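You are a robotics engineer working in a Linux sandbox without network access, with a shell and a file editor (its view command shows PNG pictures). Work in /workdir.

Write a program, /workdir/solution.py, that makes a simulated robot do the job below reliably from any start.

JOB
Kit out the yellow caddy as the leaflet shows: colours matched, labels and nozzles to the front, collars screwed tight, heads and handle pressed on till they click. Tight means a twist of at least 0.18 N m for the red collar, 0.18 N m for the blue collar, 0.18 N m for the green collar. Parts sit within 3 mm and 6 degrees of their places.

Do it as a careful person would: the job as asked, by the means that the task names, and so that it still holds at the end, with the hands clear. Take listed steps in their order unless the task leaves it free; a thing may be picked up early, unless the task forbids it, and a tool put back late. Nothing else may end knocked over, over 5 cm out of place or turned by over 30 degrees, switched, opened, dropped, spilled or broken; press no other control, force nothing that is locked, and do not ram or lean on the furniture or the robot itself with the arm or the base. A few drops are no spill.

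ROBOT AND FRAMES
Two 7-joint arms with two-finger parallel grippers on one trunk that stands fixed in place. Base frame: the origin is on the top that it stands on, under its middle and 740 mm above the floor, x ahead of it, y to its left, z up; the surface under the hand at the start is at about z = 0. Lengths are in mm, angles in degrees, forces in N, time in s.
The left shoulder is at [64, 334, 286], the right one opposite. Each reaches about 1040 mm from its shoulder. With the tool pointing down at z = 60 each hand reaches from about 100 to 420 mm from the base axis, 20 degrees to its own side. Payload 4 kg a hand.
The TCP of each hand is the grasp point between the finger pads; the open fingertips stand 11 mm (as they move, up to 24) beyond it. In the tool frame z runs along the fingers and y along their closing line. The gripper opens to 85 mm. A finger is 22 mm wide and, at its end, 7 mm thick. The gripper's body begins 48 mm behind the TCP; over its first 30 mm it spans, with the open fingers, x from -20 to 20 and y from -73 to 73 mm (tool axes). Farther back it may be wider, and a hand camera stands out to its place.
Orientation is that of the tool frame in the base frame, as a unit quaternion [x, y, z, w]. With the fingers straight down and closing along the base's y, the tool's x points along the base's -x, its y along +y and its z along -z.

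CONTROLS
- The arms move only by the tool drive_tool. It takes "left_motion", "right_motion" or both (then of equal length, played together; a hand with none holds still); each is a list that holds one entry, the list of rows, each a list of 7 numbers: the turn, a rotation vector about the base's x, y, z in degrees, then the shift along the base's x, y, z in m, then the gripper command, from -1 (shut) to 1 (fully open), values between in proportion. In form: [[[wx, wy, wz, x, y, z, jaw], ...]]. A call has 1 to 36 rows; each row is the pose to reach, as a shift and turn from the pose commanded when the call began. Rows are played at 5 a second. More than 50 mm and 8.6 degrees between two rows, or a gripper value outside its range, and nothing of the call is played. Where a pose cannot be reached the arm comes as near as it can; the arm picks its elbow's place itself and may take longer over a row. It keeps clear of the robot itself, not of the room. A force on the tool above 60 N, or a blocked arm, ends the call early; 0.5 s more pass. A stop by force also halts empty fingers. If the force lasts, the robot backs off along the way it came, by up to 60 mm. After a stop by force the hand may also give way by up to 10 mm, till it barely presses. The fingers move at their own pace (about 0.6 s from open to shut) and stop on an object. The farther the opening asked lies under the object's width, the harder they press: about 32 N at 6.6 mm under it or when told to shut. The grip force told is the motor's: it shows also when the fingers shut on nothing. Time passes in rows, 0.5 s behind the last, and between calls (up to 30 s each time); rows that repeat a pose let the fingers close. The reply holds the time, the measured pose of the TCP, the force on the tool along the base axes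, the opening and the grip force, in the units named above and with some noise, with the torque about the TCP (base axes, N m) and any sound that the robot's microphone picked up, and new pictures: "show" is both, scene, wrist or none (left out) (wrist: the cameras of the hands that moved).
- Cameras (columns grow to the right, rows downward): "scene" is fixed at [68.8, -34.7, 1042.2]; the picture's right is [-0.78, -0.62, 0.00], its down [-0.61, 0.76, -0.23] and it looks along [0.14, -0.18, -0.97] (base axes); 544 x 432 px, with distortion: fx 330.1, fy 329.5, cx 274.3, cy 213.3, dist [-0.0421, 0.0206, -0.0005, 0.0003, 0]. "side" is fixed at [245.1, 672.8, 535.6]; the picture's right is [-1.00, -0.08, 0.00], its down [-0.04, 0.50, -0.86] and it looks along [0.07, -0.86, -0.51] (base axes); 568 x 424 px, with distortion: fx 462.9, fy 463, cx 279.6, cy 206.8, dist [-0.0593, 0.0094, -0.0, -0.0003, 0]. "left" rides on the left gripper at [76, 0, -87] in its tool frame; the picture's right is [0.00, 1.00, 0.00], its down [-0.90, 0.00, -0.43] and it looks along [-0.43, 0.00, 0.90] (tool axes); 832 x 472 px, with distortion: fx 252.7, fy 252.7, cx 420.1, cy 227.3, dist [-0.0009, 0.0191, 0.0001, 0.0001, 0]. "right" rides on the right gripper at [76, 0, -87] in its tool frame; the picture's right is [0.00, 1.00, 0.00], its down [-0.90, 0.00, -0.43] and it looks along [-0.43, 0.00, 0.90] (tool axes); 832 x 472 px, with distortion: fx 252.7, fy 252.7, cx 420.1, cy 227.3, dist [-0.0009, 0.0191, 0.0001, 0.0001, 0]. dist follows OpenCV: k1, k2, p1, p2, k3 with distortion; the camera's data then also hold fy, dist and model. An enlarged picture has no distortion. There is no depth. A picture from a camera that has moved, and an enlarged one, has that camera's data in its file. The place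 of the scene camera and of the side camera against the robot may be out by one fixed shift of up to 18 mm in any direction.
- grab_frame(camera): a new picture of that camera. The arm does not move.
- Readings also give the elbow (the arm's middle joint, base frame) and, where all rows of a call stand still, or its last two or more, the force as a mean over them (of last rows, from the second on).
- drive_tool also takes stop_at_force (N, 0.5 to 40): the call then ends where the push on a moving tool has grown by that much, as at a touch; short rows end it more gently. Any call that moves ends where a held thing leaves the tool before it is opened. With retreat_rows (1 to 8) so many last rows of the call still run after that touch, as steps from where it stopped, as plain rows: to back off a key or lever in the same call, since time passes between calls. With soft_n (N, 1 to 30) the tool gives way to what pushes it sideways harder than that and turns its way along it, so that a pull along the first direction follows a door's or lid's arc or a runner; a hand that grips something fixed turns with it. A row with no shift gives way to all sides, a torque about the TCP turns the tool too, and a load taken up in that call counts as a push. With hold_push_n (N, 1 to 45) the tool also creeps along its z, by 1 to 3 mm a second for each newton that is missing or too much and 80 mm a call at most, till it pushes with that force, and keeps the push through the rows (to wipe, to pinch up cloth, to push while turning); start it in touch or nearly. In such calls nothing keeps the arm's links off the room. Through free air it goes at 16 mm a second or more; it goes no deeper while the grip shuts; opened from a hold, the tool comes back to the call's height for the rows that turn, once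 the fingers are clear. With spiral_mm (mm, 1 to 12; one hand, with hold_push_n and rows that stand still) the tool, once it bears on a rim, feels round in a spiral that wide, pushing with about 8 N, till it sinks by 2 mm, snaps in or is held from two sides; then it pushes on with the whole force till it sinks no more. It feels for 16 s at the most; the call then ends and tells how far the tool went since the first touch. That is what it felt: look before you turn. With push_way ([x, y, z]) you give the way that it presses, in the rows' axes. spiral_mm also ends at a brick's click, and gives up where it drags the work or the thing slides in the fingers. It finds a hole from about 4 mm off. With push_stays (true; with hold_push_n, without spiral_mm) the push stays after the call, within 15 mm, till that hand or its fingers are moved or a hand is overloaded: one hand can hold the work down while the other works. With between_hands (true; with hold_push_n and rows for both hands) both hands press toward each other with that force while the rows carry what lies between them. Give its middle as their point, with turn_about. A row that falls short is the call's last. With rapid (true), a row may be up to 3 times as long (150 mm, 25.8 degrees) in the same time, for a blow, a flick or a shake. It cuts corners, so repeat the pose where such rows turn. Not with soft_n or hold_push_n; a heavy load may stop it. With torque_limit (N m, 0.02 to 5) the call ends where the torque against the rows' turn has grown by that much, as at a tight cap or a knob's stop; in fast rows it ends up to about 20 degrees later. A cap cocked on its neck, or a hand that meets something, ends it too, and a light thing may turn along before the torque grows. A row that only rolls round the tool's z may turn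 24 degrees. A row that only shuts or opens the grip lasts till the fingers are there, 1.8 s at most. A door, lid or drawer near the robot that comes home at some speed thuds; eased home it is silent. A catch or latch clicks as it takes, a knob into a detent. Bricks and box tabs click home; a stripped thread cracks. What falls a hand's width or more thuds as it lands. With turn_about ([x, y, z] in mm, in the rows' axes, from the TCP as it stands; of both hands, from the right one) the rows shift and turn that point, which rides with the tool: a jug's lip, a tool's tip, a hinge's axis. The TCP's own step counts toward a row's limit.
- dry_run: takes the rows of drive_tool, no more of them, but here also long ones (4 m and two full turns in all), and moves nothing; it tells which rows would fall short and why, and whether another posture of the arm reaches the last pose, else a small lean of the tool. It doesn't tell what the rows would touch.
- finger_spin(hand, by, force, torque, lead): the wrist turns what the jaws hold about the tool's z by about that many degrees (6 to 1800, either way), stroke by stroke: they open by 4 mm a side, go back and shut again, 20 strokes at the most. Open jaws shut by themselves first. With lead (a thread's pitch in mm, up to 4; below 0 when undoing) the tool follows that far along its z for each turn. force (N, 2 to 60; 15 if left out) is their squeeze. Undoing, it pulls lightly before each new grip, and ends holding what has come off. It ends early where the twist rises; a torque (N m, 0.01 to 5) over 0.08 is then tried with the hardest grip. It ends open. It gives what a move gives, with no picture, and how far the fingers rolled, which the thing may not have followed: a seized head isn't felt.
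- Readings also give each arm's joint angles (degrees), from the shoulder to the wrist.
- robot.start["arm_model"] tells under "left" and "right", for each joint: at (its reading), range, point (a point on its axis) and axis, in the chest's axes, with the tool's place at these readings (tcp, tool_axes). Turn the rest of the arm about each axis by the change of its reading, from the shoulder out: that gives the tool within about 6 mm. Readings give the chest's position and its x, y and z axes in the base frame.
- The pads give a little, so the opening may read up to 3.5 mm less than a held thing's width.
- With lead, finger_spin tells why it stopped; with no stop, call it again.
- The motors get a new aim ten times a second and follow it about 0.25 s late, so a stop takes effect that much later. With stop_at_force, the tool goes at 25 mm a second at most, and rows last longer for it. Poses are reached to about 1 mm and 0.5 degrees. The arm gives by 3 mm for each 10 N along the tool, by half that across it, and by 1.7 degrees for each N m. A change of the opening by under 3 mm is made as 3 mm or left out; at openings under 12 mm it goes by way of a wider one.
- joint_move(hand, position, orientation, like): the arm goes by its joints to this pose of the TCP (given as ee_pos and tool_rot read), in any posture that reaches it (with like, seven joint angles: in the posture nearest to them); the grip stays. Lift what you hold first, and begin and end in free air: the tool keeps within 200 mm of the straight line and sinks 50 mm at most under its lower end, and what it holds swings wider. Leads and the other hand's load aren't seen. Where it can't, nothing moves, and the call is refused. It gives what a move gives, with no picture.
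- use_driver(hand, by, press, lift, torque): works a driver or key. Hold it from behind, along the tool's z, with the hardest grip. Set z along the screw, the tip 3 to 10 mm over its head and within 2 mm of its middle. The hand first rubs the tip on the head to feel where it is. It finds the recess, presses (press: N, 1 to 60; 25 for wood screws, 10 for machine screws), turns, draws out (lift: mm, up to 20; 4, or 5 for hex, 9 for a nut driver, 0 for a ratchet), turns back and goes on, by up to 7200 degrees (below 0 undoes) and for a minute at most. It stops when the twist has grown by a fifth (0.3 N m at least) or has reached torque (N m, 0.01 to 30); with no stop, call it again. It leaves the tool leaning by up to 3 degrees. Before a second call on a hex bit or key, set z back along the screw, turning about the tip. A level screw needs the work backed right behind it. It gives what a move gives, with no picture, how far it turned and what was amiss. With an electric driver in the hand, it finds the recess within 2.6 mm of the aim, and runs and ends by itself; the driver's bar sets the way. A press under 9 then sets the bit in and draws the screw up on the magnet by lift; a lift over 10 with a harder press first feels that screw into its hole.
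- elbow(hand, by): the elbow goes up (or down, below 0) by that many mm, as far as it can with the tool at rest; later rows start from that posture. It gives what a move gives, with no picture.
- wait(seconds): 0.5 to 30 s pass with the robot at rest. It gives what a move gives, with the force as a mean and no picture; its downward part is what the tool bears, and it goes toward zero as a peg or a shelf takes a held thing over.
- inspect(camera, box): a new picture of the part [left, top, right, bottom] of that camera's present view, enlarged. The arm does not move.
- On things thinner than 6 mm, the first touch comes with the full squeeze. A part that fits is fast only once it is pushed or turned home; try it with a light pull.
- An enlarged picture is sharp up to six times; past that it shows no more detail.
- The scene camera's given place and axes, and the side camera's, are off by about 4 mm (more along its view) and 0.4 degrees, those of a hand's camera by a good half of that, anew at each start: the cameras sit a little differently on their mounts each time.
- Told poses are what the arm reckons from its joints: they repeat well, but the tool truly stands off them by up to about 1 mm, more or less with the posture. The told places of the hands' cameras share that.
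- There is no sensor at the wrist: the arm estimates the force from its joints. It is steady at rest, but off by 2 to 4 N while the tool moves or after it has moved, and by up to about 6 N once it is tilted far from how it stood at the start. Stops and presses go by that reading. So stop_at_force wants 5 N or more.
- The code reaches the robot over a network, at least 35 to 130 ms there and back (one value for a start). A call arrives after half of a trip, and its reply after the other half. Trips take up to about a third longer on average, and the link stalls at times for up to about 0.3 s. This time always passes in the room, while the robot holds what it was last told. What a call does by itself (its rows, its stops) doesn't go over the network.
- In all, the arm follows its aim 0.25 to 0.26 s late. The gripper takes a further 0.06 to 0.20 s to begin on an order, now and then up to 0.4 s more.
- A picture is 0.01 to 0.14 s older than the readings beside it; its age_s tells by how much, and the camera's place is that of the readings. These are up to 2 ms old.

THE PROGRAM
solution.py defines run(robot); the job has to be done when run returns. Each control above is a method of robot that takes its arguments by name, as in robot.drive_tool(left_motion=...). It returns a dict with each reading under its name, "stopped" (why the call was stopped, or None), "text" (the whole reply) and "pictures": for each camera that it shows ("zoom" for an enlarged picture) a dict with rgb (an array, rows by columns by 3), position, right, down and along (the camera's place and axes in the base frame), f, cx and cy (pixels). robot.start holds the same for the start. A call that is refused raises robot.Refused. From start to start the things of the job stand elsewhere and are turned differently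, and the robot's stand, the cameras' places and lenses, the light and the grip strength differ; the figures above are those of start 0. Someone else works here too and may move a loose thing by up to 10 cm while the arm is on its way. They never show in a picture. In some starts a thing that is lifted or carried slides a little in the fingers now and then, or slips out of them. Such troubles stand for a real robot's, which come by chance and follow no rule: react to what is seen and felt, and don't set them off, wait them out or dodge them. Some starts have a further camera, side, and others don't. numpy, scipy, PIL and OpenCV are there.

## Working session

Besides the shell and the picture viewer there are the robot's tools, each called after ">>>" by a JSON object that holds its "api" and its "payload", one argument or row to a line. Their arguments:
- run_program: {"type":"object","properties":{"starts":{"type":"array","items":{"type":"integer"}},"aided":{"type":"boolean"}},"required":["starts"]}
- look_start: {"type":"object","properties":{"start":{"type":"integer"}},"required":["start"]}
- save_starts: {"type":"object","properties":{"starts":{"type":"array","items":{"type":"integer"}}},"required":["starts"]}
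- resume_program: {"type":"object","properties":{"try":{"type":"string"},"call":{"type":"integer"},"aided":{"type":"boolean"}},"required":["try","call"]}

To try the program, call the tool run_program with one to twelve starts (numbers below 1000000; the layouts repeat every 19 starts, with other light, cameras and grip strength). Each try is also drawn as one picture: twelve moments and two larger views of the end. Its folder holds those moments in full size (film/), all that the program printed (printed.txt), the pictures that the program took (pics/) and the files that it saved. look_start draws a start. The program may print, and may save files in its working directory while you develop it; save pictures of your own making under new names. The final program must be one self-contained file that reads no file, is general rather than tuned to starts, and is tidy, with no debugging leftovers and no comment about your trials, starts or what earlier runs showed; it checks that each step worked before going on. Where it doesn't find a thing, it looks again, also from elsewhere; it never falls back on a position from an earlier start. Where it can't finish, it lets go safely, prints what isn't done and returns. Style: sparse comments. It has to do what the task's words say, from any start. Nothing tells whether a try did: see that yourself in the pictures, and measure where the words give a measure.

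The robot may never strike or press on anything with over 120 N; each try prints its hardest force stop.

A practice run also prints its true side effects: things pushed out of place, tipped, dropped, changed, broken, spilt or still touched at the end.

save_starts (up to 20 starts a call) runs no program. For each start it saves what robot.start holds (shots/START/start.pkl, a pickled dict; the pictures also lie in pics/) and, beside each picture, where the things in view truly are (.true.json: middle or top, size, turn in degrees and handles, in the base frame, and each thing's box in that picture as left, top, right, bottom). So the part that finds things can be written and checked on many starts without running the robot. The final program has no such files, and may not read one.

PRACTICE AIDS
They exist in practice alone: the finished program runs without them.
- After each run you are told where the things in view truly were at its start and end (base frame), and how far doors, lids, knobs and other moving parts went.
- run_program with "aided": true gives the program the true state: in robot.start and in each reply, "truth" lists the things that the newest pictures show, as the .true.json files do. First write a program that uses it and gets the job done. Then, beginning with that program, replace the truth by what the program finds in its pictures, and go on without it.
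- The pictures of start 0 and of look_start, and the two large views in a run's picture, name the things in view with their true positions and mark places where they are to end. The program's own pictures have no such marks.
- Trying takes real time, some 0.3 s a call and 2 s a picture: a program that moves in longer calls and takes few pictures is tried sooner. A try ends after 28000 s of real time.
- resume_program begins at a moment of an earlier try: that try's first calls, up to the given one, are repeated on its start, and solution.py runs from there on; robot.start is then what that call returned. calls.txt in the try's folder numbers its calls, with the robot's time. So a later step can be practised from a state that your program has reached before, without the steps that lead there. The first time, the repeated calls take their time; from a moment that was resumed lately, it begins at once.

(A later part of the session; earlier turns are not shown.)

```bash
cd /workdir; cat src/20_arm.py src/40_hand.py src/45_plan.py
```

```text
# ---------------------------------------------------------------- kinematics

class Linkage:
    """One arm's joints, taken from the robot's own model."""

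    def __init__(self, model, chest):
        back, points, axes = chest, [], []
        for point, axis, angle in zip(np.array(model["point"]), np.array(model["axis"]), model["at"]):
            points.append(apply(back, point))
            axes.append(back[:3, :3] @ axis)
            back = back @ shift(*point) @ turn(axis, -angle) @ shift(*-point)
        tool = shift(*model["tcp"])
        tool[:3, :3] = Rotation.from_matrix(np.transpose(model["tool_axes"])).as_matrix()
        self.points, self.axes, self.tool = np.array(points), unit(np.array(axes)), back @ tool
        self.low, self.high = np.transpose(model["range"])
        self.signs = np.sign(self.axes.sum(1))
        self.shoulder = np.r_[points[0][:2], points[1][2]]
        self.lengths = np.diff([points[1][2], points[3][2], points[5][2], self.tool[2, 3]])

    def joints(self, poses):
        """The joint angles that reach these poses with the elbow up."""
        upper, fore, hand = self.lengths
        wrist = poses[:, :3, 3] - hand * poses[:, :3, 2] - self.shoulder
        span = np.linalg.norm(wrist, axis=1)
        bend = np.arccos(np.clip((span ** 2 - upper ** 2 - fore ** 2) / (2 * upper * fore), -1, 1))
        swing = np.arctan2(wrist[:, 1], wrist[:, 0])
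        bow = np.arccos(wrist[:, 2] / span) - np.arctan2(fore * np.sin(bend), upper + fore * np.cos(bend))
        forearm = Rotation.from_euler("ZY", np.c_[swing, bow + bend]).inv().as_matrix()
        rest = forearm @ poses[:, :3, :3] @ self.tool[:3, :3].T
        side = np.where(rest[:, 0, 2] < 0, -1, 1)
        angles = (swing, bow, 0 * bow, bend, np.arctan2(side * rest[:, 1, 2], side * rest[:, 0, 2]),
                  side * np.arccos(np.clip(rest[:, 2, 2], -1, 1)), np.arctan2(side * rest[:, 2, 1], -side * rest[:, 2, 0]))
        return np.degrees(np.transpose(angles)) * self.signs

    def elbows(self, joints):
        swing, bow = np.radians(joints * self.signs)[:, :2].T
        return self.shoulder + self.lengths[0] * np.c_[np.sin(bow) * np.cos(swing), np.sin(bow) * np.sin(swing), np.cos(bow)]

    def strain(self, joints):
        """A cost that grows toward the joints' limits and as the upper arm leans back."""
        spare = np.minimum(joints - self.low - [40, 98, 0, 12, 0, 3, -6], self.high - joints - [40, 5, 0, 1.5, 0, 2, -6])
        cost = ramp(spare, np.array([30, 10, 1, 8, 1, 6, 40]), 0) ** 2 @ [20, 20, 0, 20, 0, 20, 50] + (joints[..., 4] / 25) ** 2
        return cost + (spare.min(-1) < 0) * (NEVER - 100 * spare.min(-1))


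# ---------------------------------------------------------------- the hands

class Hand:
    def __init__(self, robot, side):
        self.robot, self.side = robot, side
        chest = shift(*robot.start["chest position"])
        self.linkage = Linkage(robot.start["arm_model"][side], chest)
        self.held = self.hold = None
        self.snags = []
        self.read(robot.start)
        self.jaw = min(self.width, WIDEST)
        self.picture = robot.start["pictures"].get(side) or robot.grab_frame(camera=side)["pictures"][side]
        self.lens = inverse(self.pose) @ camera_pose(self.picture)
        self.mount, self.cast = np.eye(4), colour_cast(self.picture["rgb"])
        self.home = pointing_down(370, self.linkage.shoulder[1], 420, 0, -10)
        self.perch = pointing_down(460, self.linkage.shoulder[1], 865, 0, 90)

    @property
    def parked(self):
        return gap(self.pose, self.perch)[0] < 100

    def read(self, reply):
        self.pose = shift(*reply[f"{self.side}_ee_pos"])
        self.pose[:3, :3] = Rotation.from_quat(reply[f"{self.side}_tool_rot"]).as_matrix()
        self.width, self.joints, self.elbow = (np.array(reply[f"{self.side}_{name}"]) for name in ("width", "joint angles", "elbow"))
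        if self.held and (self.width < 5 or "left the tool" in (reply["stopped"] or "")):
            thing, self.held = self.held, None
            thing.lose(self.pose[:3, 3])
            raise Trouble(f"the {thing.name} slipped out")
        if self.held:
            self.held.pose = self.pose @ self.hold
        return reply

    def play(self, poses, start=None, **options):
        steps = [difference(self.pose if start is None else start, pose) for pose in poses]
        rows = [[*step[3:].tolist(), *(step[:3] / 1000).tolist(), float(2 * self.jaw / WIDEST - 1)] for step in steps]
        return self.read(self.robot.drive_tool(**{f"{self.side}_motion": [rows]}, **options))

    def follow(self, poses):
        """Goes through poses in free air, keeping the elbow up. Where it falls short, it goes back a little."""
        trail = [self.pose]
        for part in np.array_split(np.array(poses), 1 + (len(poses) - 1) // 10):
            stopped = self.play(part, trail[-1])["stopped"]
            trail += list(part)
            if stopped or max(gap(self.pose, trail[-1])) > 8:
                self.snags.append(self.pose)
                reached = np.argmin([sum(gap(self.pose, pose)) for pose in trail])
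                self.play(along([self.pose, *trail[reached::-1][:3]], 25)[:36])
                self.raise_elbow()
                raise Trouble(f"the {self.side} hand fell short" + (f" ({stopped})" if stopped else ""))
            self.raise_elbow()

    def raise_elbow(self):
        wanted = self.linkage.joints(self.pose[None])
        sag = np.linalg.norm(self.linkage.elbows(wanted) - self.elbow)
        # Raised across the point over the shoulder, the elbow would wind the arm up.
        if sag > (55 if wanted[0, 1] * np.sign(self.joints[1]) > 5 else 150):
            self.read(self.robot.elbow(hand=self.side, by=float(sag)))

    def settle(self, goal, within=0.5):
        for _ in range(2):
            distance, angle = gap(self.pose, goal)
            if distance < within and angle < 0.6 * within:
                break
            self.play(line(self.pose, goal, 10))

    def feel(self, goal, force, pace=5.0):
        """Goes slowly toward goal. Tells whether it touched something."""
        return bool(self.play(line(self.pose, goal, max(pace, gap(self.pose, goal)[0] / 35)), stop_at_force=force)["stopped"])

    def push(self, force):
        """Presses down, then eases off. Tells whether something clicked."""
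        replies = [self.play([self.pose] * rows, hold_push_n=newtons, push_way=[0, 0, -1]) for newtons, rows in ((force, 8), (4, 5))]
        return any(sound in reply["text"] for reply in replies for sound in ("snap", "click"))

    def swing(self, goal):
        self.read(self.robot.joint_move(
            hand=self.side, position=goal[:3, 3].tolist(), like=self.linkage.joints(goal[None])[0].tolist(),
            orientation=Rotation.from_matrix(goal[:3, :3]).as_quat().tolist()))

    def grip(self, width):
        self.jaw = min(width, WIDEST)
        if abs(self.jaw - self.width) > 2:
            self.play([self.pose])

    def enlarge(self, left, top, width):
        height, full = self.picture["rgb"].shape[:2]
        size = np.round(np.array([full, height]) * np.clip(width / full, 1 / 6, 1))
        corner = np.clip(np.round([left, top]), 0, [full, height] - size)
        box = np.r_[corner, corner + size].astype(int).tolist()
        picture = self.robot.inspect(camera=self.side, box=box)["pictures"]["zoom"]
        return View(picture, camera_pose(picture) @ inverse(self.lens), self.width, self.mount, self.cast)

    def snap(self, point, radius):
        """A picture of what lies within radius of a point."""
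        x, y, z = apply(inverse(self.pose @ self.lens), point)
        scale = self.picture["f"] / max(z, 50)
        return self.enlarge(self.picture["cx"] + scale * (x - 1.76 * radius), self.picture["cy"] + scale * (y - radius),
                            scale * 3.52 * radius)

    def panorama(self):
        full = self.picture["rgb"].shape[1]
        return [self.enlarge(left * full, top * full, 0.53 * full) for left, top in ((0, 0), (0.47, 0), (0.235, 0.24))]


# ---------------------------------------------------------------- planning

HOVER, SKY = 70.0, 320.0


def distances(points, solids, overhangs=True):
    """From points to the nearest of some rounded boxes; without overhangs, the boxes reach down to the ground."""
    def corner(u, v):
        return np.sqrt(np.maximum(u, 0) ** 2 + np.maximum(v, 0) ** 2) + np.minimum(np.maximum(u, v), 0)

    px, py, pz = np.moveaxis(points, -1, 0).astype(np.float32, order="C")
    nearest = np.inf
    for x, y, z0, z1, hx, hy, r in np.asarray(solids).tolist():
        flat = corner(np.abs(px - x) + (r - hx), np.abs(py - y) + (r - hy)) - r
        nearest = np.minimum(nearest, corner(flat, np.maximum(pz - z1, z0 - pz) if overhangs else pz - z1))
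    return nearest


def tightness(clearance, margin):
    return 30 * ramp(clearance, margin, 0) ** 2 + (clearance < 1) * (NEVER - 100 * np.minimum(clearance, 1))


@functools.cache
def grasps(kind):
    """The ways to take a part: tool poses in its frame, its widths there, the openings to come with, costs."""
    found = []
    for point, axis, width, depths, cost in kind.grips:
        square = np.eye(4)
        down = -EZ if abs(axis[2]) < 0.5 else EX
        square[:3, :3] = np.c_[np.cross(axis, down), axis, down]
        for rank, depth in enumerate(depths):
            poses = np.array([shift(*point) @ turn(axis, tilt) @ square @ turn(EZ, side) @ shift(z=depth - fingertip(width))
                              for tilt in np.arange(0, 360, 7.5) for side in (0, 180)[:1 if kind.round else 2]])
            for spare, extra in ((16, 0), (8, 25)):
                opening = min(width + spare, WIDEST)
                balls = np.vstack([gripper_balls(width)[24:], *(gripper_balls(opening) - [0, 0, z, 0] for z in (0, 12, 25, 40))])
                clearance = (distances(apply_each(poses, balls[:, :3]), kind.solids) - balls[:, 3]).min(1)
                found += [(pose, width, opening, cost + extra + 12 * rank + tightness(room, 3.5))
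                          for pose, room in zip(poses, clearance) if room >= 1]
    return tuple(map(np.array, zip(*found)))


def likenesses(kind, pose):
    """The poses that put a part in the same place, as far as the job is concerned."""
    if kind.round and lean(pose[:3, 2]) > 2:
        pose = pose @ turn(EZ, heading(pose[2]) + 90)
    count = 1 if kind is BOTTLE else kind.turns
    return np.array([pose @ turn(EZ, 360 * k / count) for k in range(count)])


def leeway(kind):
    """How a part may lie off its seat when it is let go, with costs: a loose fit slides in by itself."""
    loose = [(shift(z=rise + 20) @ turn(EX, tilt) @ shift(z=-20), 60 + 2 * rise) for rise in (3, 12) for tilt in (-3.5, 3.5)]
    return [(np.eye(4), 0), *(loose if kind is PUMICE else ())]


def cheapest_path(costs, jumps):
    """One column for each row of costs, where going from one column to the next costs as in jumps."""
    totals = list(itertools.accumulate(costs, lambda total, row: row + (total + jumps).min(1)))
    path = [totals.pop().argmin()]
    while totals:
        path.insert(0, (totals.pop() + jumps[path[0]]).argmin())


class Bench:
    """Finds room for the hands among the known things."""

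    def __init__(self, hands, things):
        self.hands, self.things = hands, things
        self.ground = np.array([hand.linkage.shoulder[:2] + corner for hand in hands for corner in ((-150, -70), (-150, 70))])
        self.sides = np.array([hand.pose[1, 3] + side for hand in hands for side in (-75, 75)])
        self.fence = np.array([[0.0, 0.0, 0.0]])

    def others(self, *things):
        return [thing for thing in self.things if thing.pose is not None and thing not in things]

    def widen(self):
        """The ground among the job's things is known to be free; what lies beyond is kept at a distance."""
        self.ground = np.vstack([self.ground, *(apply(thing.pose, thing.kind.hull)[:, :2] for thing in self.others())])
        self.fence = ConvexHull(self.ground).equations

    def crowding(self, poses, balls, margin, skip=()):
        """The cost of these balls' nearness to the table, the things and the unknown, at each pose."""
        points, radii = apply_each(poses, balls[:, :3]).astype(np.float32), balls[:, 3].astype(np.float32)
        (x, y, z), reach = np.moveaxis(points, -1, 0).copy(), radii + margin
        cost = tightness((z - radii).min(1), margin)
        for thing in self.others(*skip):
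            corners = apply(thing.pose, thing.kind.mesh.corners).astype(np.float32)
            (left, front, _), (right, back, top) = corners.min(0), corners.max(0)
            near = (z < top + reach) & (x > left - reach) & (x < right + reach) & (y > front - reach) & (y < back + reach)
            if near.any():
                away = np.full_like(z, np.inf)
                away[near] = distances(apply(inverse(thing.pose), points[near]), thing.kind.solids, lean(thing.pose[:3, 2]) > 10)
                cost += tightness((away - radii).min(1), margin)
        beyond = np.max([a * x + b * y + c for a, b, c in self.fence.tolist()], axis=0)
        sunk = (np.minimum(1.3 * beyond, 270) + 1.6 * radii - z) * (beyond > 0)
        return cost + (np.maximum(sunk.max(1), 0) / 8) ** 2

    def awkwardness(self, hand, poses):
        """The cost of the arm's strain and of its nearness to the trunk, the parked arm and the bench's ends."""
        other, joints = self.hands[hand is self.hands[0]], hand.linkage.joints(poses)
        parts = [(np.eye(4), [(0, 0, 0, 135, 68, 68, 68), (-25, 0, 0, 900, 60, 50, 40),
                              *((*each.linkage.shoulder[:2], 0, 335, 48, 48, 48) for each in self.hands)]),
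                 (shift(*other.linkage.shoulder) @ turn(EY, -22), [(0, 0, -45, 480, 62, 68, 62), (300, 0, 370, 900, 330, 75, 20)])]
        balls, elbows = gripper_balls(WIDEST)[24:], hand.linkage.elbows(joints)[:, None]
        points = apply_each(poses, balls[:, :3])
        points = np.hstack([points, elbows + np.array([[0], [0.33], [0.67]]) * (points[:, -1:] - elbows)])
        radii = np.r_[balls[:, 3], 55, 42, 42]
        cost = hand.linkage.strain(joints) + 10 * ramp(np.abs(poses[:, 1, 3] - hand.linkage.shoulder[1]), 450, 700)
        for pose, solids in parts:
            cost += tightness((distances(apply(inverse(pose), points), solids) - radii).min(1), 30)
        for snag in hand.snags:
            cost += 400 * ramp(np.linalg.norm((poses - snag) * [80, 80, 300, 1], axis=(1, 2)), 160, 30)
        sides = np.r_[self.sides, self.ground[:, 1], hand.home[1, 3] + [-60, 60]]
        beyond = np.max([sides.min() - points[..., 1], points[..., 1] - sides.max(), -130 - points[..., 0]], axis=0) + radii
        return cost + (np.maximum(beyond.max(1) - 20, 0) / 4) ** 2

    def tool_costs(self, hand, thing, pose, local, openings):
        """The costs and the tool poses of some grasps of a thing, for each likeness of its pose."""
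        tools = likenesses(thing.kind, pose)[:, None] @ local
        tilt = lean(-tools[..., :3, 2])
        cost = (tilt / 8) ** 2 + tilt / 3 + 400 * tools[..., 2, 1] ** 2
        cost += NEVER * ((tilt > 80) | (np.abs(tools[..., 2, 1]) > 0.36))
        lift = shift(z=max(190 - apply(pose, thing.kind.hull)[:, 2].min(), 50))
        for above, back in ((np.eye(4), 0), (lift, 0), (np.eye(4), HOVER)):
            live = cost < NEVER
            if live.any():
                poses = above @ tools[live] @ shift(z=-back)
                cost[live] += self.awkwardness(hand, poses) + np.abs(hand.linkage.joints(poses) - hand.joints)[:, 6] / 90
        for opening in np.unique(openings):
            balls = np.vstack([gripper_balls(opening), gripper_balls(opening - 8)[:24], gripper_balls(opening) - [0, 0, 30, 0],
                               gripper_balls(WIDEST) - [0, 0, HOVER, 0]])
            live = (cost < NEVER) & (openings == opening)
            if live.any():
                cost[live] += self.crowding(tools[live], balls, 7, [thing])
        return cost, tools

    def grasp_costs(self, hand, thing, pose, skew=0):
        local, _, openings, _ = grasps(thing.kind)
        cost, tools = self.tool_costs(hand, thing, pose, local @ shift(z=10) @ turn(EX, skew) @ shift(z=-10), openings)
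        best = cost.argmin(0), np.arange(len(local))
        return cost[best], tools[best]

    def picks(self, hand, thing):
        """The cost and the tool pose of each grasp of a thing where it lies; a little askew if it is cramped."""
        cost, tools = self.grasp_costs(hand, thing, thing.pose)
        for skew in (-6, 6, -11, 11) if cost.min() > 200 else ():
            other, skewed = self.grasp_costs(hand, thing, thing.pose, skew=skew)
            other += 150 + 10 * abs(skew)
            cost, tools = np.minimum(cost, other), np.where((other < cost)[:, None, None], skewed, tools)
        for user, tool in thing.tried:
            unlike = np.abs(tools - tool)[:, :3].max(1)
            cost += (user is hand) * (unlike[:, 3] < 40) * (30 + 60 * (unlike[:, :3].max(1) < 0.15))
        return cost, tools

    def puts(self, hand, thing, goal):
        return np.min([self.grasp_costs(hand, thing, goal @ off)[0] + extra for off, extra in leeway(thing.kind)], axis=0)

    def landing(self, hand, goal):
        """The cost of putting what the hand holds at goal, and the pose against goal that suits best."""
        options = []
        for off, extra in leeway(hand.held.kind):
            cost, tools = self.tool_costs(hand, hand.held, goal @ off, inverse(hand.hold)[None], np.minimum([hand.width + 8], WIDEST))
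            options.append((cost.min() + extra, inverse(goal) @ tools[cost.argmin(), 0] @ hand.hold))
        return min(options, key=lambda option: option[0])

    def carriage(self, thing, goal, hand, number, tool):
        """The cost of the way to goal with a thing in one of its grasps."""
        trial = copy.copy(self)
        trial.hands = [copy.copy(each) for each in self.hands]
        hand, (local, width, _, _) = trial.hands[self.hands.index(hand)], (column[number] for column in grasps(thing.kind))
        hand.held, hand.hold, hand.width, hand.pose = thing, inverse(local), width, shift(z=60) @ tool
        hand.joints = hand.linkage.joints(hand.pose[None])[0]
        return trial.route(hand, shift(z=60) @ goal @ trial.landing(hand, goal)[1] @ local)[0]

    def transfer(self, thing, goal, direct):
        """The best hand, grasp and tool pose to bring a thing to goal, or to a stop from which it can get there."""
        base = grasps(thing.kind)[3]
        picks = {hand: self.picks(hand, thing) for hand in self.hands}
        ends = {hand: self.puts(hand, thing, goal) for hand in self.hands}

        def best(puts, extra, stop):
            costs = {hand: base + picks[hand][0] + puts[hand] + extra + 8 * hand.parked for hand in self.hands}
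            return [(cost.min(), hand, cost.argmin(), picks[hand][1][cost.argmin()], stop) for hand, cost in costs.items()]

        def carried(plans):
            return [(cost + self.carriage(thing, goal if stop is None else stop, *grasp), *grasp, stop)
                    for cost, *grasp, stop in sorted(plans, key=lambda plan: plan[0])[:4] if cost < NEVER]

        plans = carried(best(ends, 0 if direct else NEVER, None))
        if all(plan[0] > 500 for plan in plans):
            stops = list(self.stops(thing))
            costs = np.array([[self.grasp_costs(hand, thing, stop)[0] for hand in self.hands] for stop in stops])
            onward = np.array(list(ends.values()))
            for _ in range(3):
                remainders = 80 + (base + costs + onward).min((1, 2))
                onward = np.minimum(onward, (costs + remainders[:, None, None]).min(0))
            plans += carried([plan for stop, cost, remainder in zip(stops, costs, np.minimum(remainders, NEVER / 2))
                              for plan in best(dict(zip(self.hands, cost)), remainder, stop)])
        cost, *plan = min(plans, key=lambda plan: plan[0], default=[NEVER])
        if cost >= NEVER:
            raise Trouble(f"there is no room to take the {thing.name}")
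        return plan

    def holders(self, thing):
        others = self.others(thing)
        poses = [rack.pose @ shift(*place, RACK_TOP) @ thing.kind.rests[0]
                 for rack in others if rack.kind is RACK for place in HOLDERS.get(thing.kind, ())]
        return [pose for pose in poses if all(gap(pose, other.pose)[0] > 15 for other in others)]

    def spots(self, thing, count=3):
        """The freest places on the table."""
        spots = np.array([(x, y, 0.0) for x in range(140, 460, 20) for y in range(-500, 501, 20)])
        room = 25 - (spots[:, :2] @ self.fence[:, :2].T + self.fence[:, 2]).max(1)
        for other in self.others(thing):
            away = distances(apply(inverse(other.pose), spots), other.kind.solids)
            room = np.minimum(room, away - 30 * (other.kind is CADDY))
        for base in (np.zeros(3), *(hand.linkage.shoulder for hand in self.hands)):
            room = np.minimum(room, np.linalg.norm((spots - base)[:, :2], axis=1) - 110)
        for _ in range(count):
            spot = spots[room.argmax()]
            room[np.linalg.norm(spots - spot, axis=1) < 100] = -np.inf
            yield spot

    def stops(self, thing):
        """Poses in which a thing could be set down, on the tray or on the table."""
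        yield from self.holders(thing)
        for spot, rest in itertools.product(self.spots(thing), thing.kind.rests[not thing.kind.stands:]):
            for yaw in range(0, 360, 360 if thing.kind.round and abs(rest[2, 2]) > 0.99 else 30):
                pose = upright(*spot, yaw) @ shift(*-apply(rest, thing.kind.mesh.middle)[:2]) @ rest
                hull = apply(pose, thing.kind.hull)
                if all(distances(apply(inverse(o.pose), hull), o.kind.solids).min() > 12 for o in self.others(thing)):
                    yield pose

    def route(self, hand, goal):
        """The cost and the poses of the best way across from above the hand to above goal."""
        start, balls, part = hand.pose, gripper_balls(hand.width), np.linspace(0, 1, 25)
        if hand.held:
            hull = apply(hand.hold, hand.held.kind.hull)
            balls = np.vstack([balls, np.c_[hull, np.full(len(hull), 3)]])
        (tip, yaw), (last_tip, last_yaw) = tipping(start), tipping(goal)
        centre = hand.linkage.shoulder[:2] @ [1, 1j]
        a, b = (pose[:2, 3] @ [1, 1j] - centre for pose in (start, goal))
        straight = a + part * (b - a)
        tracks = centre + np.array([straight, straight + 0.3 * abs(b - a) * np.sin(np.pi * part), a * (b / a) ** part])
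        rises = np.array([shift(z=z) for z in range(-80, 300, 20)])
        jumps = ((rises[:, None, 2, 3] - rises[:, 2, 3]) / 20) ** 4
        detours, routes = np.maximum(rises[:, 2, 3] / 50, -rises[:, 2, 3] / 4), [(np.inf, None)]
        if self.awkwardness(hand, goal[None])[0] > NEVER + 500:
            return routes[0]
        for twist, track in itertools.product(wrap(last_yaw - yaw) + np.array([0, -360, 360]), tracks):
            poses = np.array([shift(at.real, at.imag, z) @ turn(tip + t * (last_tip - tip)) @ pointing_down(0, 0, 0, yaw + t * twist)
                              for t, at, z in zip(part, track, np.linspace(start[2, 3], goal[2, 3], len(part)))])
            rolls = np.unwrap(np.r_[hand.joints[6], hand.linkage.joints(poses)[:, 6]], period=360)
            if np.abs(rolls).max() <= max(186, abs(rolls[1]) + 2):
                grid = (rises @ poses[:, None]).reshape(-1, 4, 4)
                lowest = (apply_each(grid, balls[:, :3])[..., 2] - balls[:, 3]).min(1)
                costs = (self.awkwardness(hand, grid) + 3 * self.crowding(grid, balls, 40, [hand.held])
                         + min(abs(b - a) / 20, 8) * ramp(lowest, 180, 0))
                chosen = cheapest_path(costs.reshape(len(part), -1) + detours, jumps) + len(rises) * np.arange(len(part))
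                # A tight spot at either end has to be put up with.
                tight = costs[chosen] >= NEVER
                ends = np.logical_and.accumulate(tight) | np.logical_and.accumulate(tight[::-1])[::-1]
                cost = np.linalg.norm(costs[chosen][~ends], 4) + 150 * ends.sum() ** 2
                routes.append((cost + abs(twist) / 20 + np.abs(np.diff(track)).sum() / 100, grid[chosen]))
        return min(routes, key=lambda route: route[0])

    def vantage(self, hand, hover):
        """A pose on the way to hover from which the hand sees more."""
        poses = np.array([raised(hover, 280), hover @ shift(z=-130), raised(hover, 200), hover])
        cost = self.awkwardness(hand, poses) + self.crowding(poses, gripper_balls(WIDEST), 15)
        return poses[np.argmin(cost + [lean(-hover[:3, 2]), 35, 60, 150])]

    def viewpoint(self, point, bearing):
        """A hand and a pose from which it sees a point from about that side."""
        tries = list(itertools.product((200, 140), (0, -25, 25, -50, 50, -90, 90), (0, -70, 70, -100, 100), (0, -15, 15)))
        poses = np.array([shift(*point[:2]) @ turn(EZ, bearing + aside) @ shift(away)
                          @ pointing_down(0, 0, SKY, yaw, tilt) @ shift(-LENS[0, 3]) for away, aside, yaw, tilt in tries])
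        cost = np.array([(200 - away) / 3 + (aside / 8) ** 2 + abs(tilt) for away, aside, _, tilt in tries])
        cost += self.crowding(poses, gripper_balls(WIDEST), 40)
        costs = np.array([cost + self.awkwardness(hand, poses) + NEVER * bool(hand.held)
                          + np.abs(hand.linkage.joints(poses) - hand.joints)[:, 6] / 15
                          + np.linalg.norm(poses[:, :3, 3] - hand.pose[:3, 3], axis=1) / 40 for hand in self.hands])
        which, best = np.unravel_index(costs.argmin(), costs.shape)
        if costs[which, best] > 400:
            raise Trouble("no hand can look there")
        return self.hands[which], poses[best]
```

```bash
cd /workdir; cat src/50_look.py; cat build.sh
```

```text
# ---------------------------------------------------------------- moving about and looking

BENCH_LOW, BENCH_HIGH = np.array([-40, -680]), np.array([620, 700])


def toppled(thing):
    return thing.pose is None or lean(thing.pose[:3, 2]) > 15


class Lookout:
    """Moves the hands about and keeps track of where the things are."""

    def __init__(self, robot):
        self.robot = robot
        self.hands = self.left, self.right = Hand(robot, "left"), Hand(robot, "right")
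        self.caddy, self.rack = Thing("caddy", CADDY, "yellow"), Thing("parts tray", RACK, "dark")
        self.parts = []
        for name, kind, z in (("bottle", BOTTLE, 0), ("dip tube", TUBE, 140), ("collar", COLLAR, 124), ("head", HEAD, 145.5)):
            self.parts += [Thing(f"{colour} {name}", kind, "white" if kind is TUBE else colour,
                                 seat=shift(k * PITCH, FRONT_ROW, FLOOR + z), base=base)
                           for k, colour, base in zip((-1, 0, 1), COLOURS, self.parts[-3:] or [self.caddy] * 3)]
        for name, kind, colour, k in (("brush", BRUSH, "orange", -1), ("pumice block", PUMICE, "speckled", 1),
                                      ("handle", HANDLE, "dark", 0)):
            self.parts.append(Thing(name, kind, colour, seat=shift(k * PITCH, BACK_ROW, FLOOR), base=self.caddy))
        self.bench = Bench(self.hands, [self.caddy, self.rack, *self.parts])

    def of(self, *kinds):
        return [thing for kind in kinds for thing in self.bench.things if thing.kind is kind]

    def goal(self, thing):
        return self.caddy.pose @ thing.seat

    def attempt(self, action, *arguments):
        try:
            action(*arguments)
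        except (Trouble, self.robot.Refused) as trouble:
            print(f"Setback: {trouble}")
            return False
        return True

    def glide(self, hand, goal):
        """Up, across and down to goal. Tells whether there was a way."""
        cost, poses = self.bench.route(hand, goal)
        if cost < NEVER:
            hand.follow([*line(hand.pose, poses[0], 25), *along(poses, 35), *line(poses[-1], goal, 20)])
        return cost < NEVER

    def cross(self, hand, goal):
        """Goes to goal, if need be by way of the open air in front of the arm."""
        if max(gap(hand.pose, goal)) < 12:
            hand.settle(goal, 1.5)
        elif not self.glide(hand, goal):
            before, after = (pointing_down(380, hand.linkage.shoulder[1] / 2, 480, tipping(pose)[1]) for pose in (hand.pose, goal))
            if self.glide(hand, before) or hand.pose[2, 3] > SKY and not hand.held:
                hand.swing(after)
            if not self.glide(hand, goal):
                hand.snags.append(goal)
                raise Trouble(f"there is no way for the {hand.side} hand")

    def park(self, hand):
        """Folds an arm up and back, out of the other's way."""
        if not hand.parked:
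            self.cross(hand, hand.home)
            if abs(hand.joints[2]) < 12 or not self.attempt(hand.swing, hand.perch):
                hand.follow(line(hand.pose, hand.perch, 45))

    def travel(self, hand, goal):
        self.park(self.hands[hand is self.left])
        if abs(hand.joints[2]) > 100 and not hand.held:
            self.park(hand)
        if hand.parked:
            hand.follow(line(hand.pose, hand.home, 45))
        self.cross(hand, goal)

    def survey(self):
        """Looks over the bench with both hands, finds the things and works out how the cameras sit."""
        views = {hand: hand.panorama() for hand in self.hands}
        for hand, pose in ((self.left, pointing_down(400, 40, 420, 180)), (self.right, pointing_down(340, -280, 400, 90)),
                           (self.right, self.right.home), (self.left, pointing_down(220, 100, 400, -140, -10)),
                           (self.left, pointing_down(400, 0, 420, 0, -12)), (self.left, self.left.home)):
            hand.follow(line(hand.pose, raised(hand.pose, 350), 35))
            hand.swing(pose)
            views[hand] += hand.panorama()
        both = views[self.left] + views[self.right]
        rest = CADDY, COLLAR, RACK, HEAD, RACK, TUBE, HANDLE, BOTTLE, BRUSH, PUMICE
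        for kinds in ((), (CADDY,), rest, rest):
            for thing in self.of(*kinds):
                if thing.pose is None:
                    self.spot(thing, both)
            level = [thing for thing in self.bench.others() if lean(thing.pose[:3, 2]) < 0.1]
            self.left.mount, self.right.mount = calibrate(list(views.values()), level)
        self.bench.widen()
        for thing in self.of(CADDY, RACK):
            self.find(thing)

    def spot(self, thing, views, near=None, reach=300):
        """Searches pictures for a thing. Tells whether it was found."""
        others = self.bench.others(thing, *(part for part in self.parts if part.aboard and thing is self.caddy))
        guesses = self.bench.holders(thing)
        if thing is self.rack:
            guesses = [upright(*head.pose[:2, 3], 0, heading(head.pose[:, 0])) @ shift(k * RACK_PITCH, 20)
                       for head in others if head.kind is HEAD for k in (-1, 0, 1)]
            collars = [other.pose[:2, 3] for other in others if other.kind is COLLAR]
            guesses += [upright(*a, 0, heading(b - a)) @ inverse(shift(*place))
                        for a, b in itertools.permutations(collars, 2) for place in HOLDERS[COLLAR][:2]]
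        if near is not None and thing.seat is not None:
            guesses += [shift(z=z) @ self.goal(thing) for z in (0, 8, 16)]
        score, match = best_match(thing, guesses, views, others)
        if score < 1.15 * SURE:
            low, high = BENCH_LOW, BENCH_HIGH
            if near is not None:
                low, high = np.maximum(low, near[:2] - reach), np.minimum(high, near[:2] + reach)
            score, match = max((score, match), search(thing, views, others, low, high), key=lambda pair: pair[0])
        if score < SURE:
            return False
        self.note(thing, match.pose)
        self.read_label(thing, views)
        return True

    def note(self, thing, pose):
        if thing.pose is None or max(gap(thing.pose, pose)) > 15:
            thing.label_seen = None
        if thing is self.caddy and thing.pose is not None:
            for part in self.parts:
                if part.aboard:
                    part.pose = pose @ inverse(thing.pose) @ part.pose
        thing.pose = pose
        if thing.seat is not None and self.caddy.pose is not None:
            x, y, z = apply(inverse(self.goal(thing)), pose[:3, 3])
            thing.aboard = np.hypot(x, y) < 7 and -6 < z < 22 and lean(pose[:3, 2]) < 15

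    def confirm(self, thing, views, play=SLIDING):
        """Tells whether a thing is about where it was, and notes just where."""
        others = self.bench.others(thing)

        def tried(guess):
            match = fitted(guess, views, others, play, widths=(3, 1.5, 0.8, 0.5))
            return support(match, views, others), match

        score, match = tried(thing)
        if score < CLEAR and not thing.aboard:
            score, match = first([(score + 0.04, match), *map(tried, neighbours(thing)[:-1])], 1)[0]
        if score >= SURE:
            self.note(thing, match.pose)
        return score >= SURE

    def look(self, point, bearing, radius=None):
        """Pictures of a point from about that side; none where no hand gets there."""
        try:
            hand, pose = self.bench.viewpoint(point, bearing)
        except Trouble:
            return []
        self.travel(hand, pose)
        hand.grip(WIDEST)
        views = [hand.snap(point, radius)] if radius else hand.panorama()
        self.glance(hand, views)
        return views

    def find(self, thing, again=False):
        """Looks for a thing round where it was last seen, then all over the bench."""
        if thing.pose is not None and not again:
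            return
        near = thing.last_seen if thing.pose is None else thing.middle
        places = [np.array([x, y, 0]) for y in (0, -300, 300) for x in (170, 380)]
        for place in places if near is None else [near, *sorted(places, key=lambda p: np.linalg.norm(p - near))]:
            views = []
            for bearing in (60, -60, 180):
                views += self.look(place * [1, 1, 0], bearing)
                if len(views) > 3 and self.spot(thing, views, place):
                    return self.bench.widen()
        raise Trouble(f"the {thing.name} is nowhere to be seen")

    def read_label(self, bottle, views):
        """Turns a bottle's pose so that its label is on -y. Gives the bearing of the side seen least."""
        if bottle.kind is not BOTTLE or toppled(bottle):
            return None
        sides = [bottle.moved(bottle.pose @ turn(EZ, yaw)) for yaw in (0, 90, 180, 270)]
        coloured, seen = np.transpose([tint(side, views, self.bench.others(bottle), LABEL) for side in sides])
        share = coloured / (seen + 0.1)
        if share.max() > max(0.3, 2.5 * np.sort(share)[-2]):
            bottle.pose, bottle.label_seen = sides[share.argmax()].pose, True
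        return heading(-sides[(seen - 3 * coloured).argmin()].pose[:, 1])

    def find_label(self, bottle):
        views = []
        for aside in (30, 30, 0, -30):
            bearing = self.read_label(bottle, views)
            if bearing is None or bottle.label_seen is not None:
                return
            views += self.look(bottle.middle, bearing + aside, 110)
            if views and not self.confirm(bottle, views[-1:]):
                bottle.lose()
                raise Trouble(f"the {bottle.name} is no longer where it was")
        bottle.label_seen = False
        self.read_label(bottle, views)

    def glance(self, hand, views):
        """Checks on the loose things in some pictures. Tells whether one has been moved."""
        moved, wider = False, functools.cache(lambda: views + hand.panorama() if len(views) == 1 else views)
        for thing in self.bench.others(self.rack, hand.held):
            others, hull = self.bench.others(thing), apply(thing.pose, thing.kind.hull)
            if thing.aboard or max(view.shows(hull, others).mean() for view in views) < 0.5:
                continue
            if support(fitted(thing, views, others, SLIDING / 4, widths=(2, 1)), views, others) < 0.85 * SURE:
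                before = copy.copy(thing)
                if self.spot(thing, wider(), thing.middle, 140) and np.linalg.norm(thing.middle - before.middle) > 8:
                    moved = True
                else:
                    vars(thing).update(vars(before))
        return moved
#!/bin/sh
# build.sh [dev]
cd /workdir; cat src/*.py > solution.py
[ -n "$1" ] && cat dev/log.py >> solution.py
[ -n "$2" ] && cat $2 >> solution.py
python3 -c "exec(open('solution.py').read())" && wc -l solution.py
```

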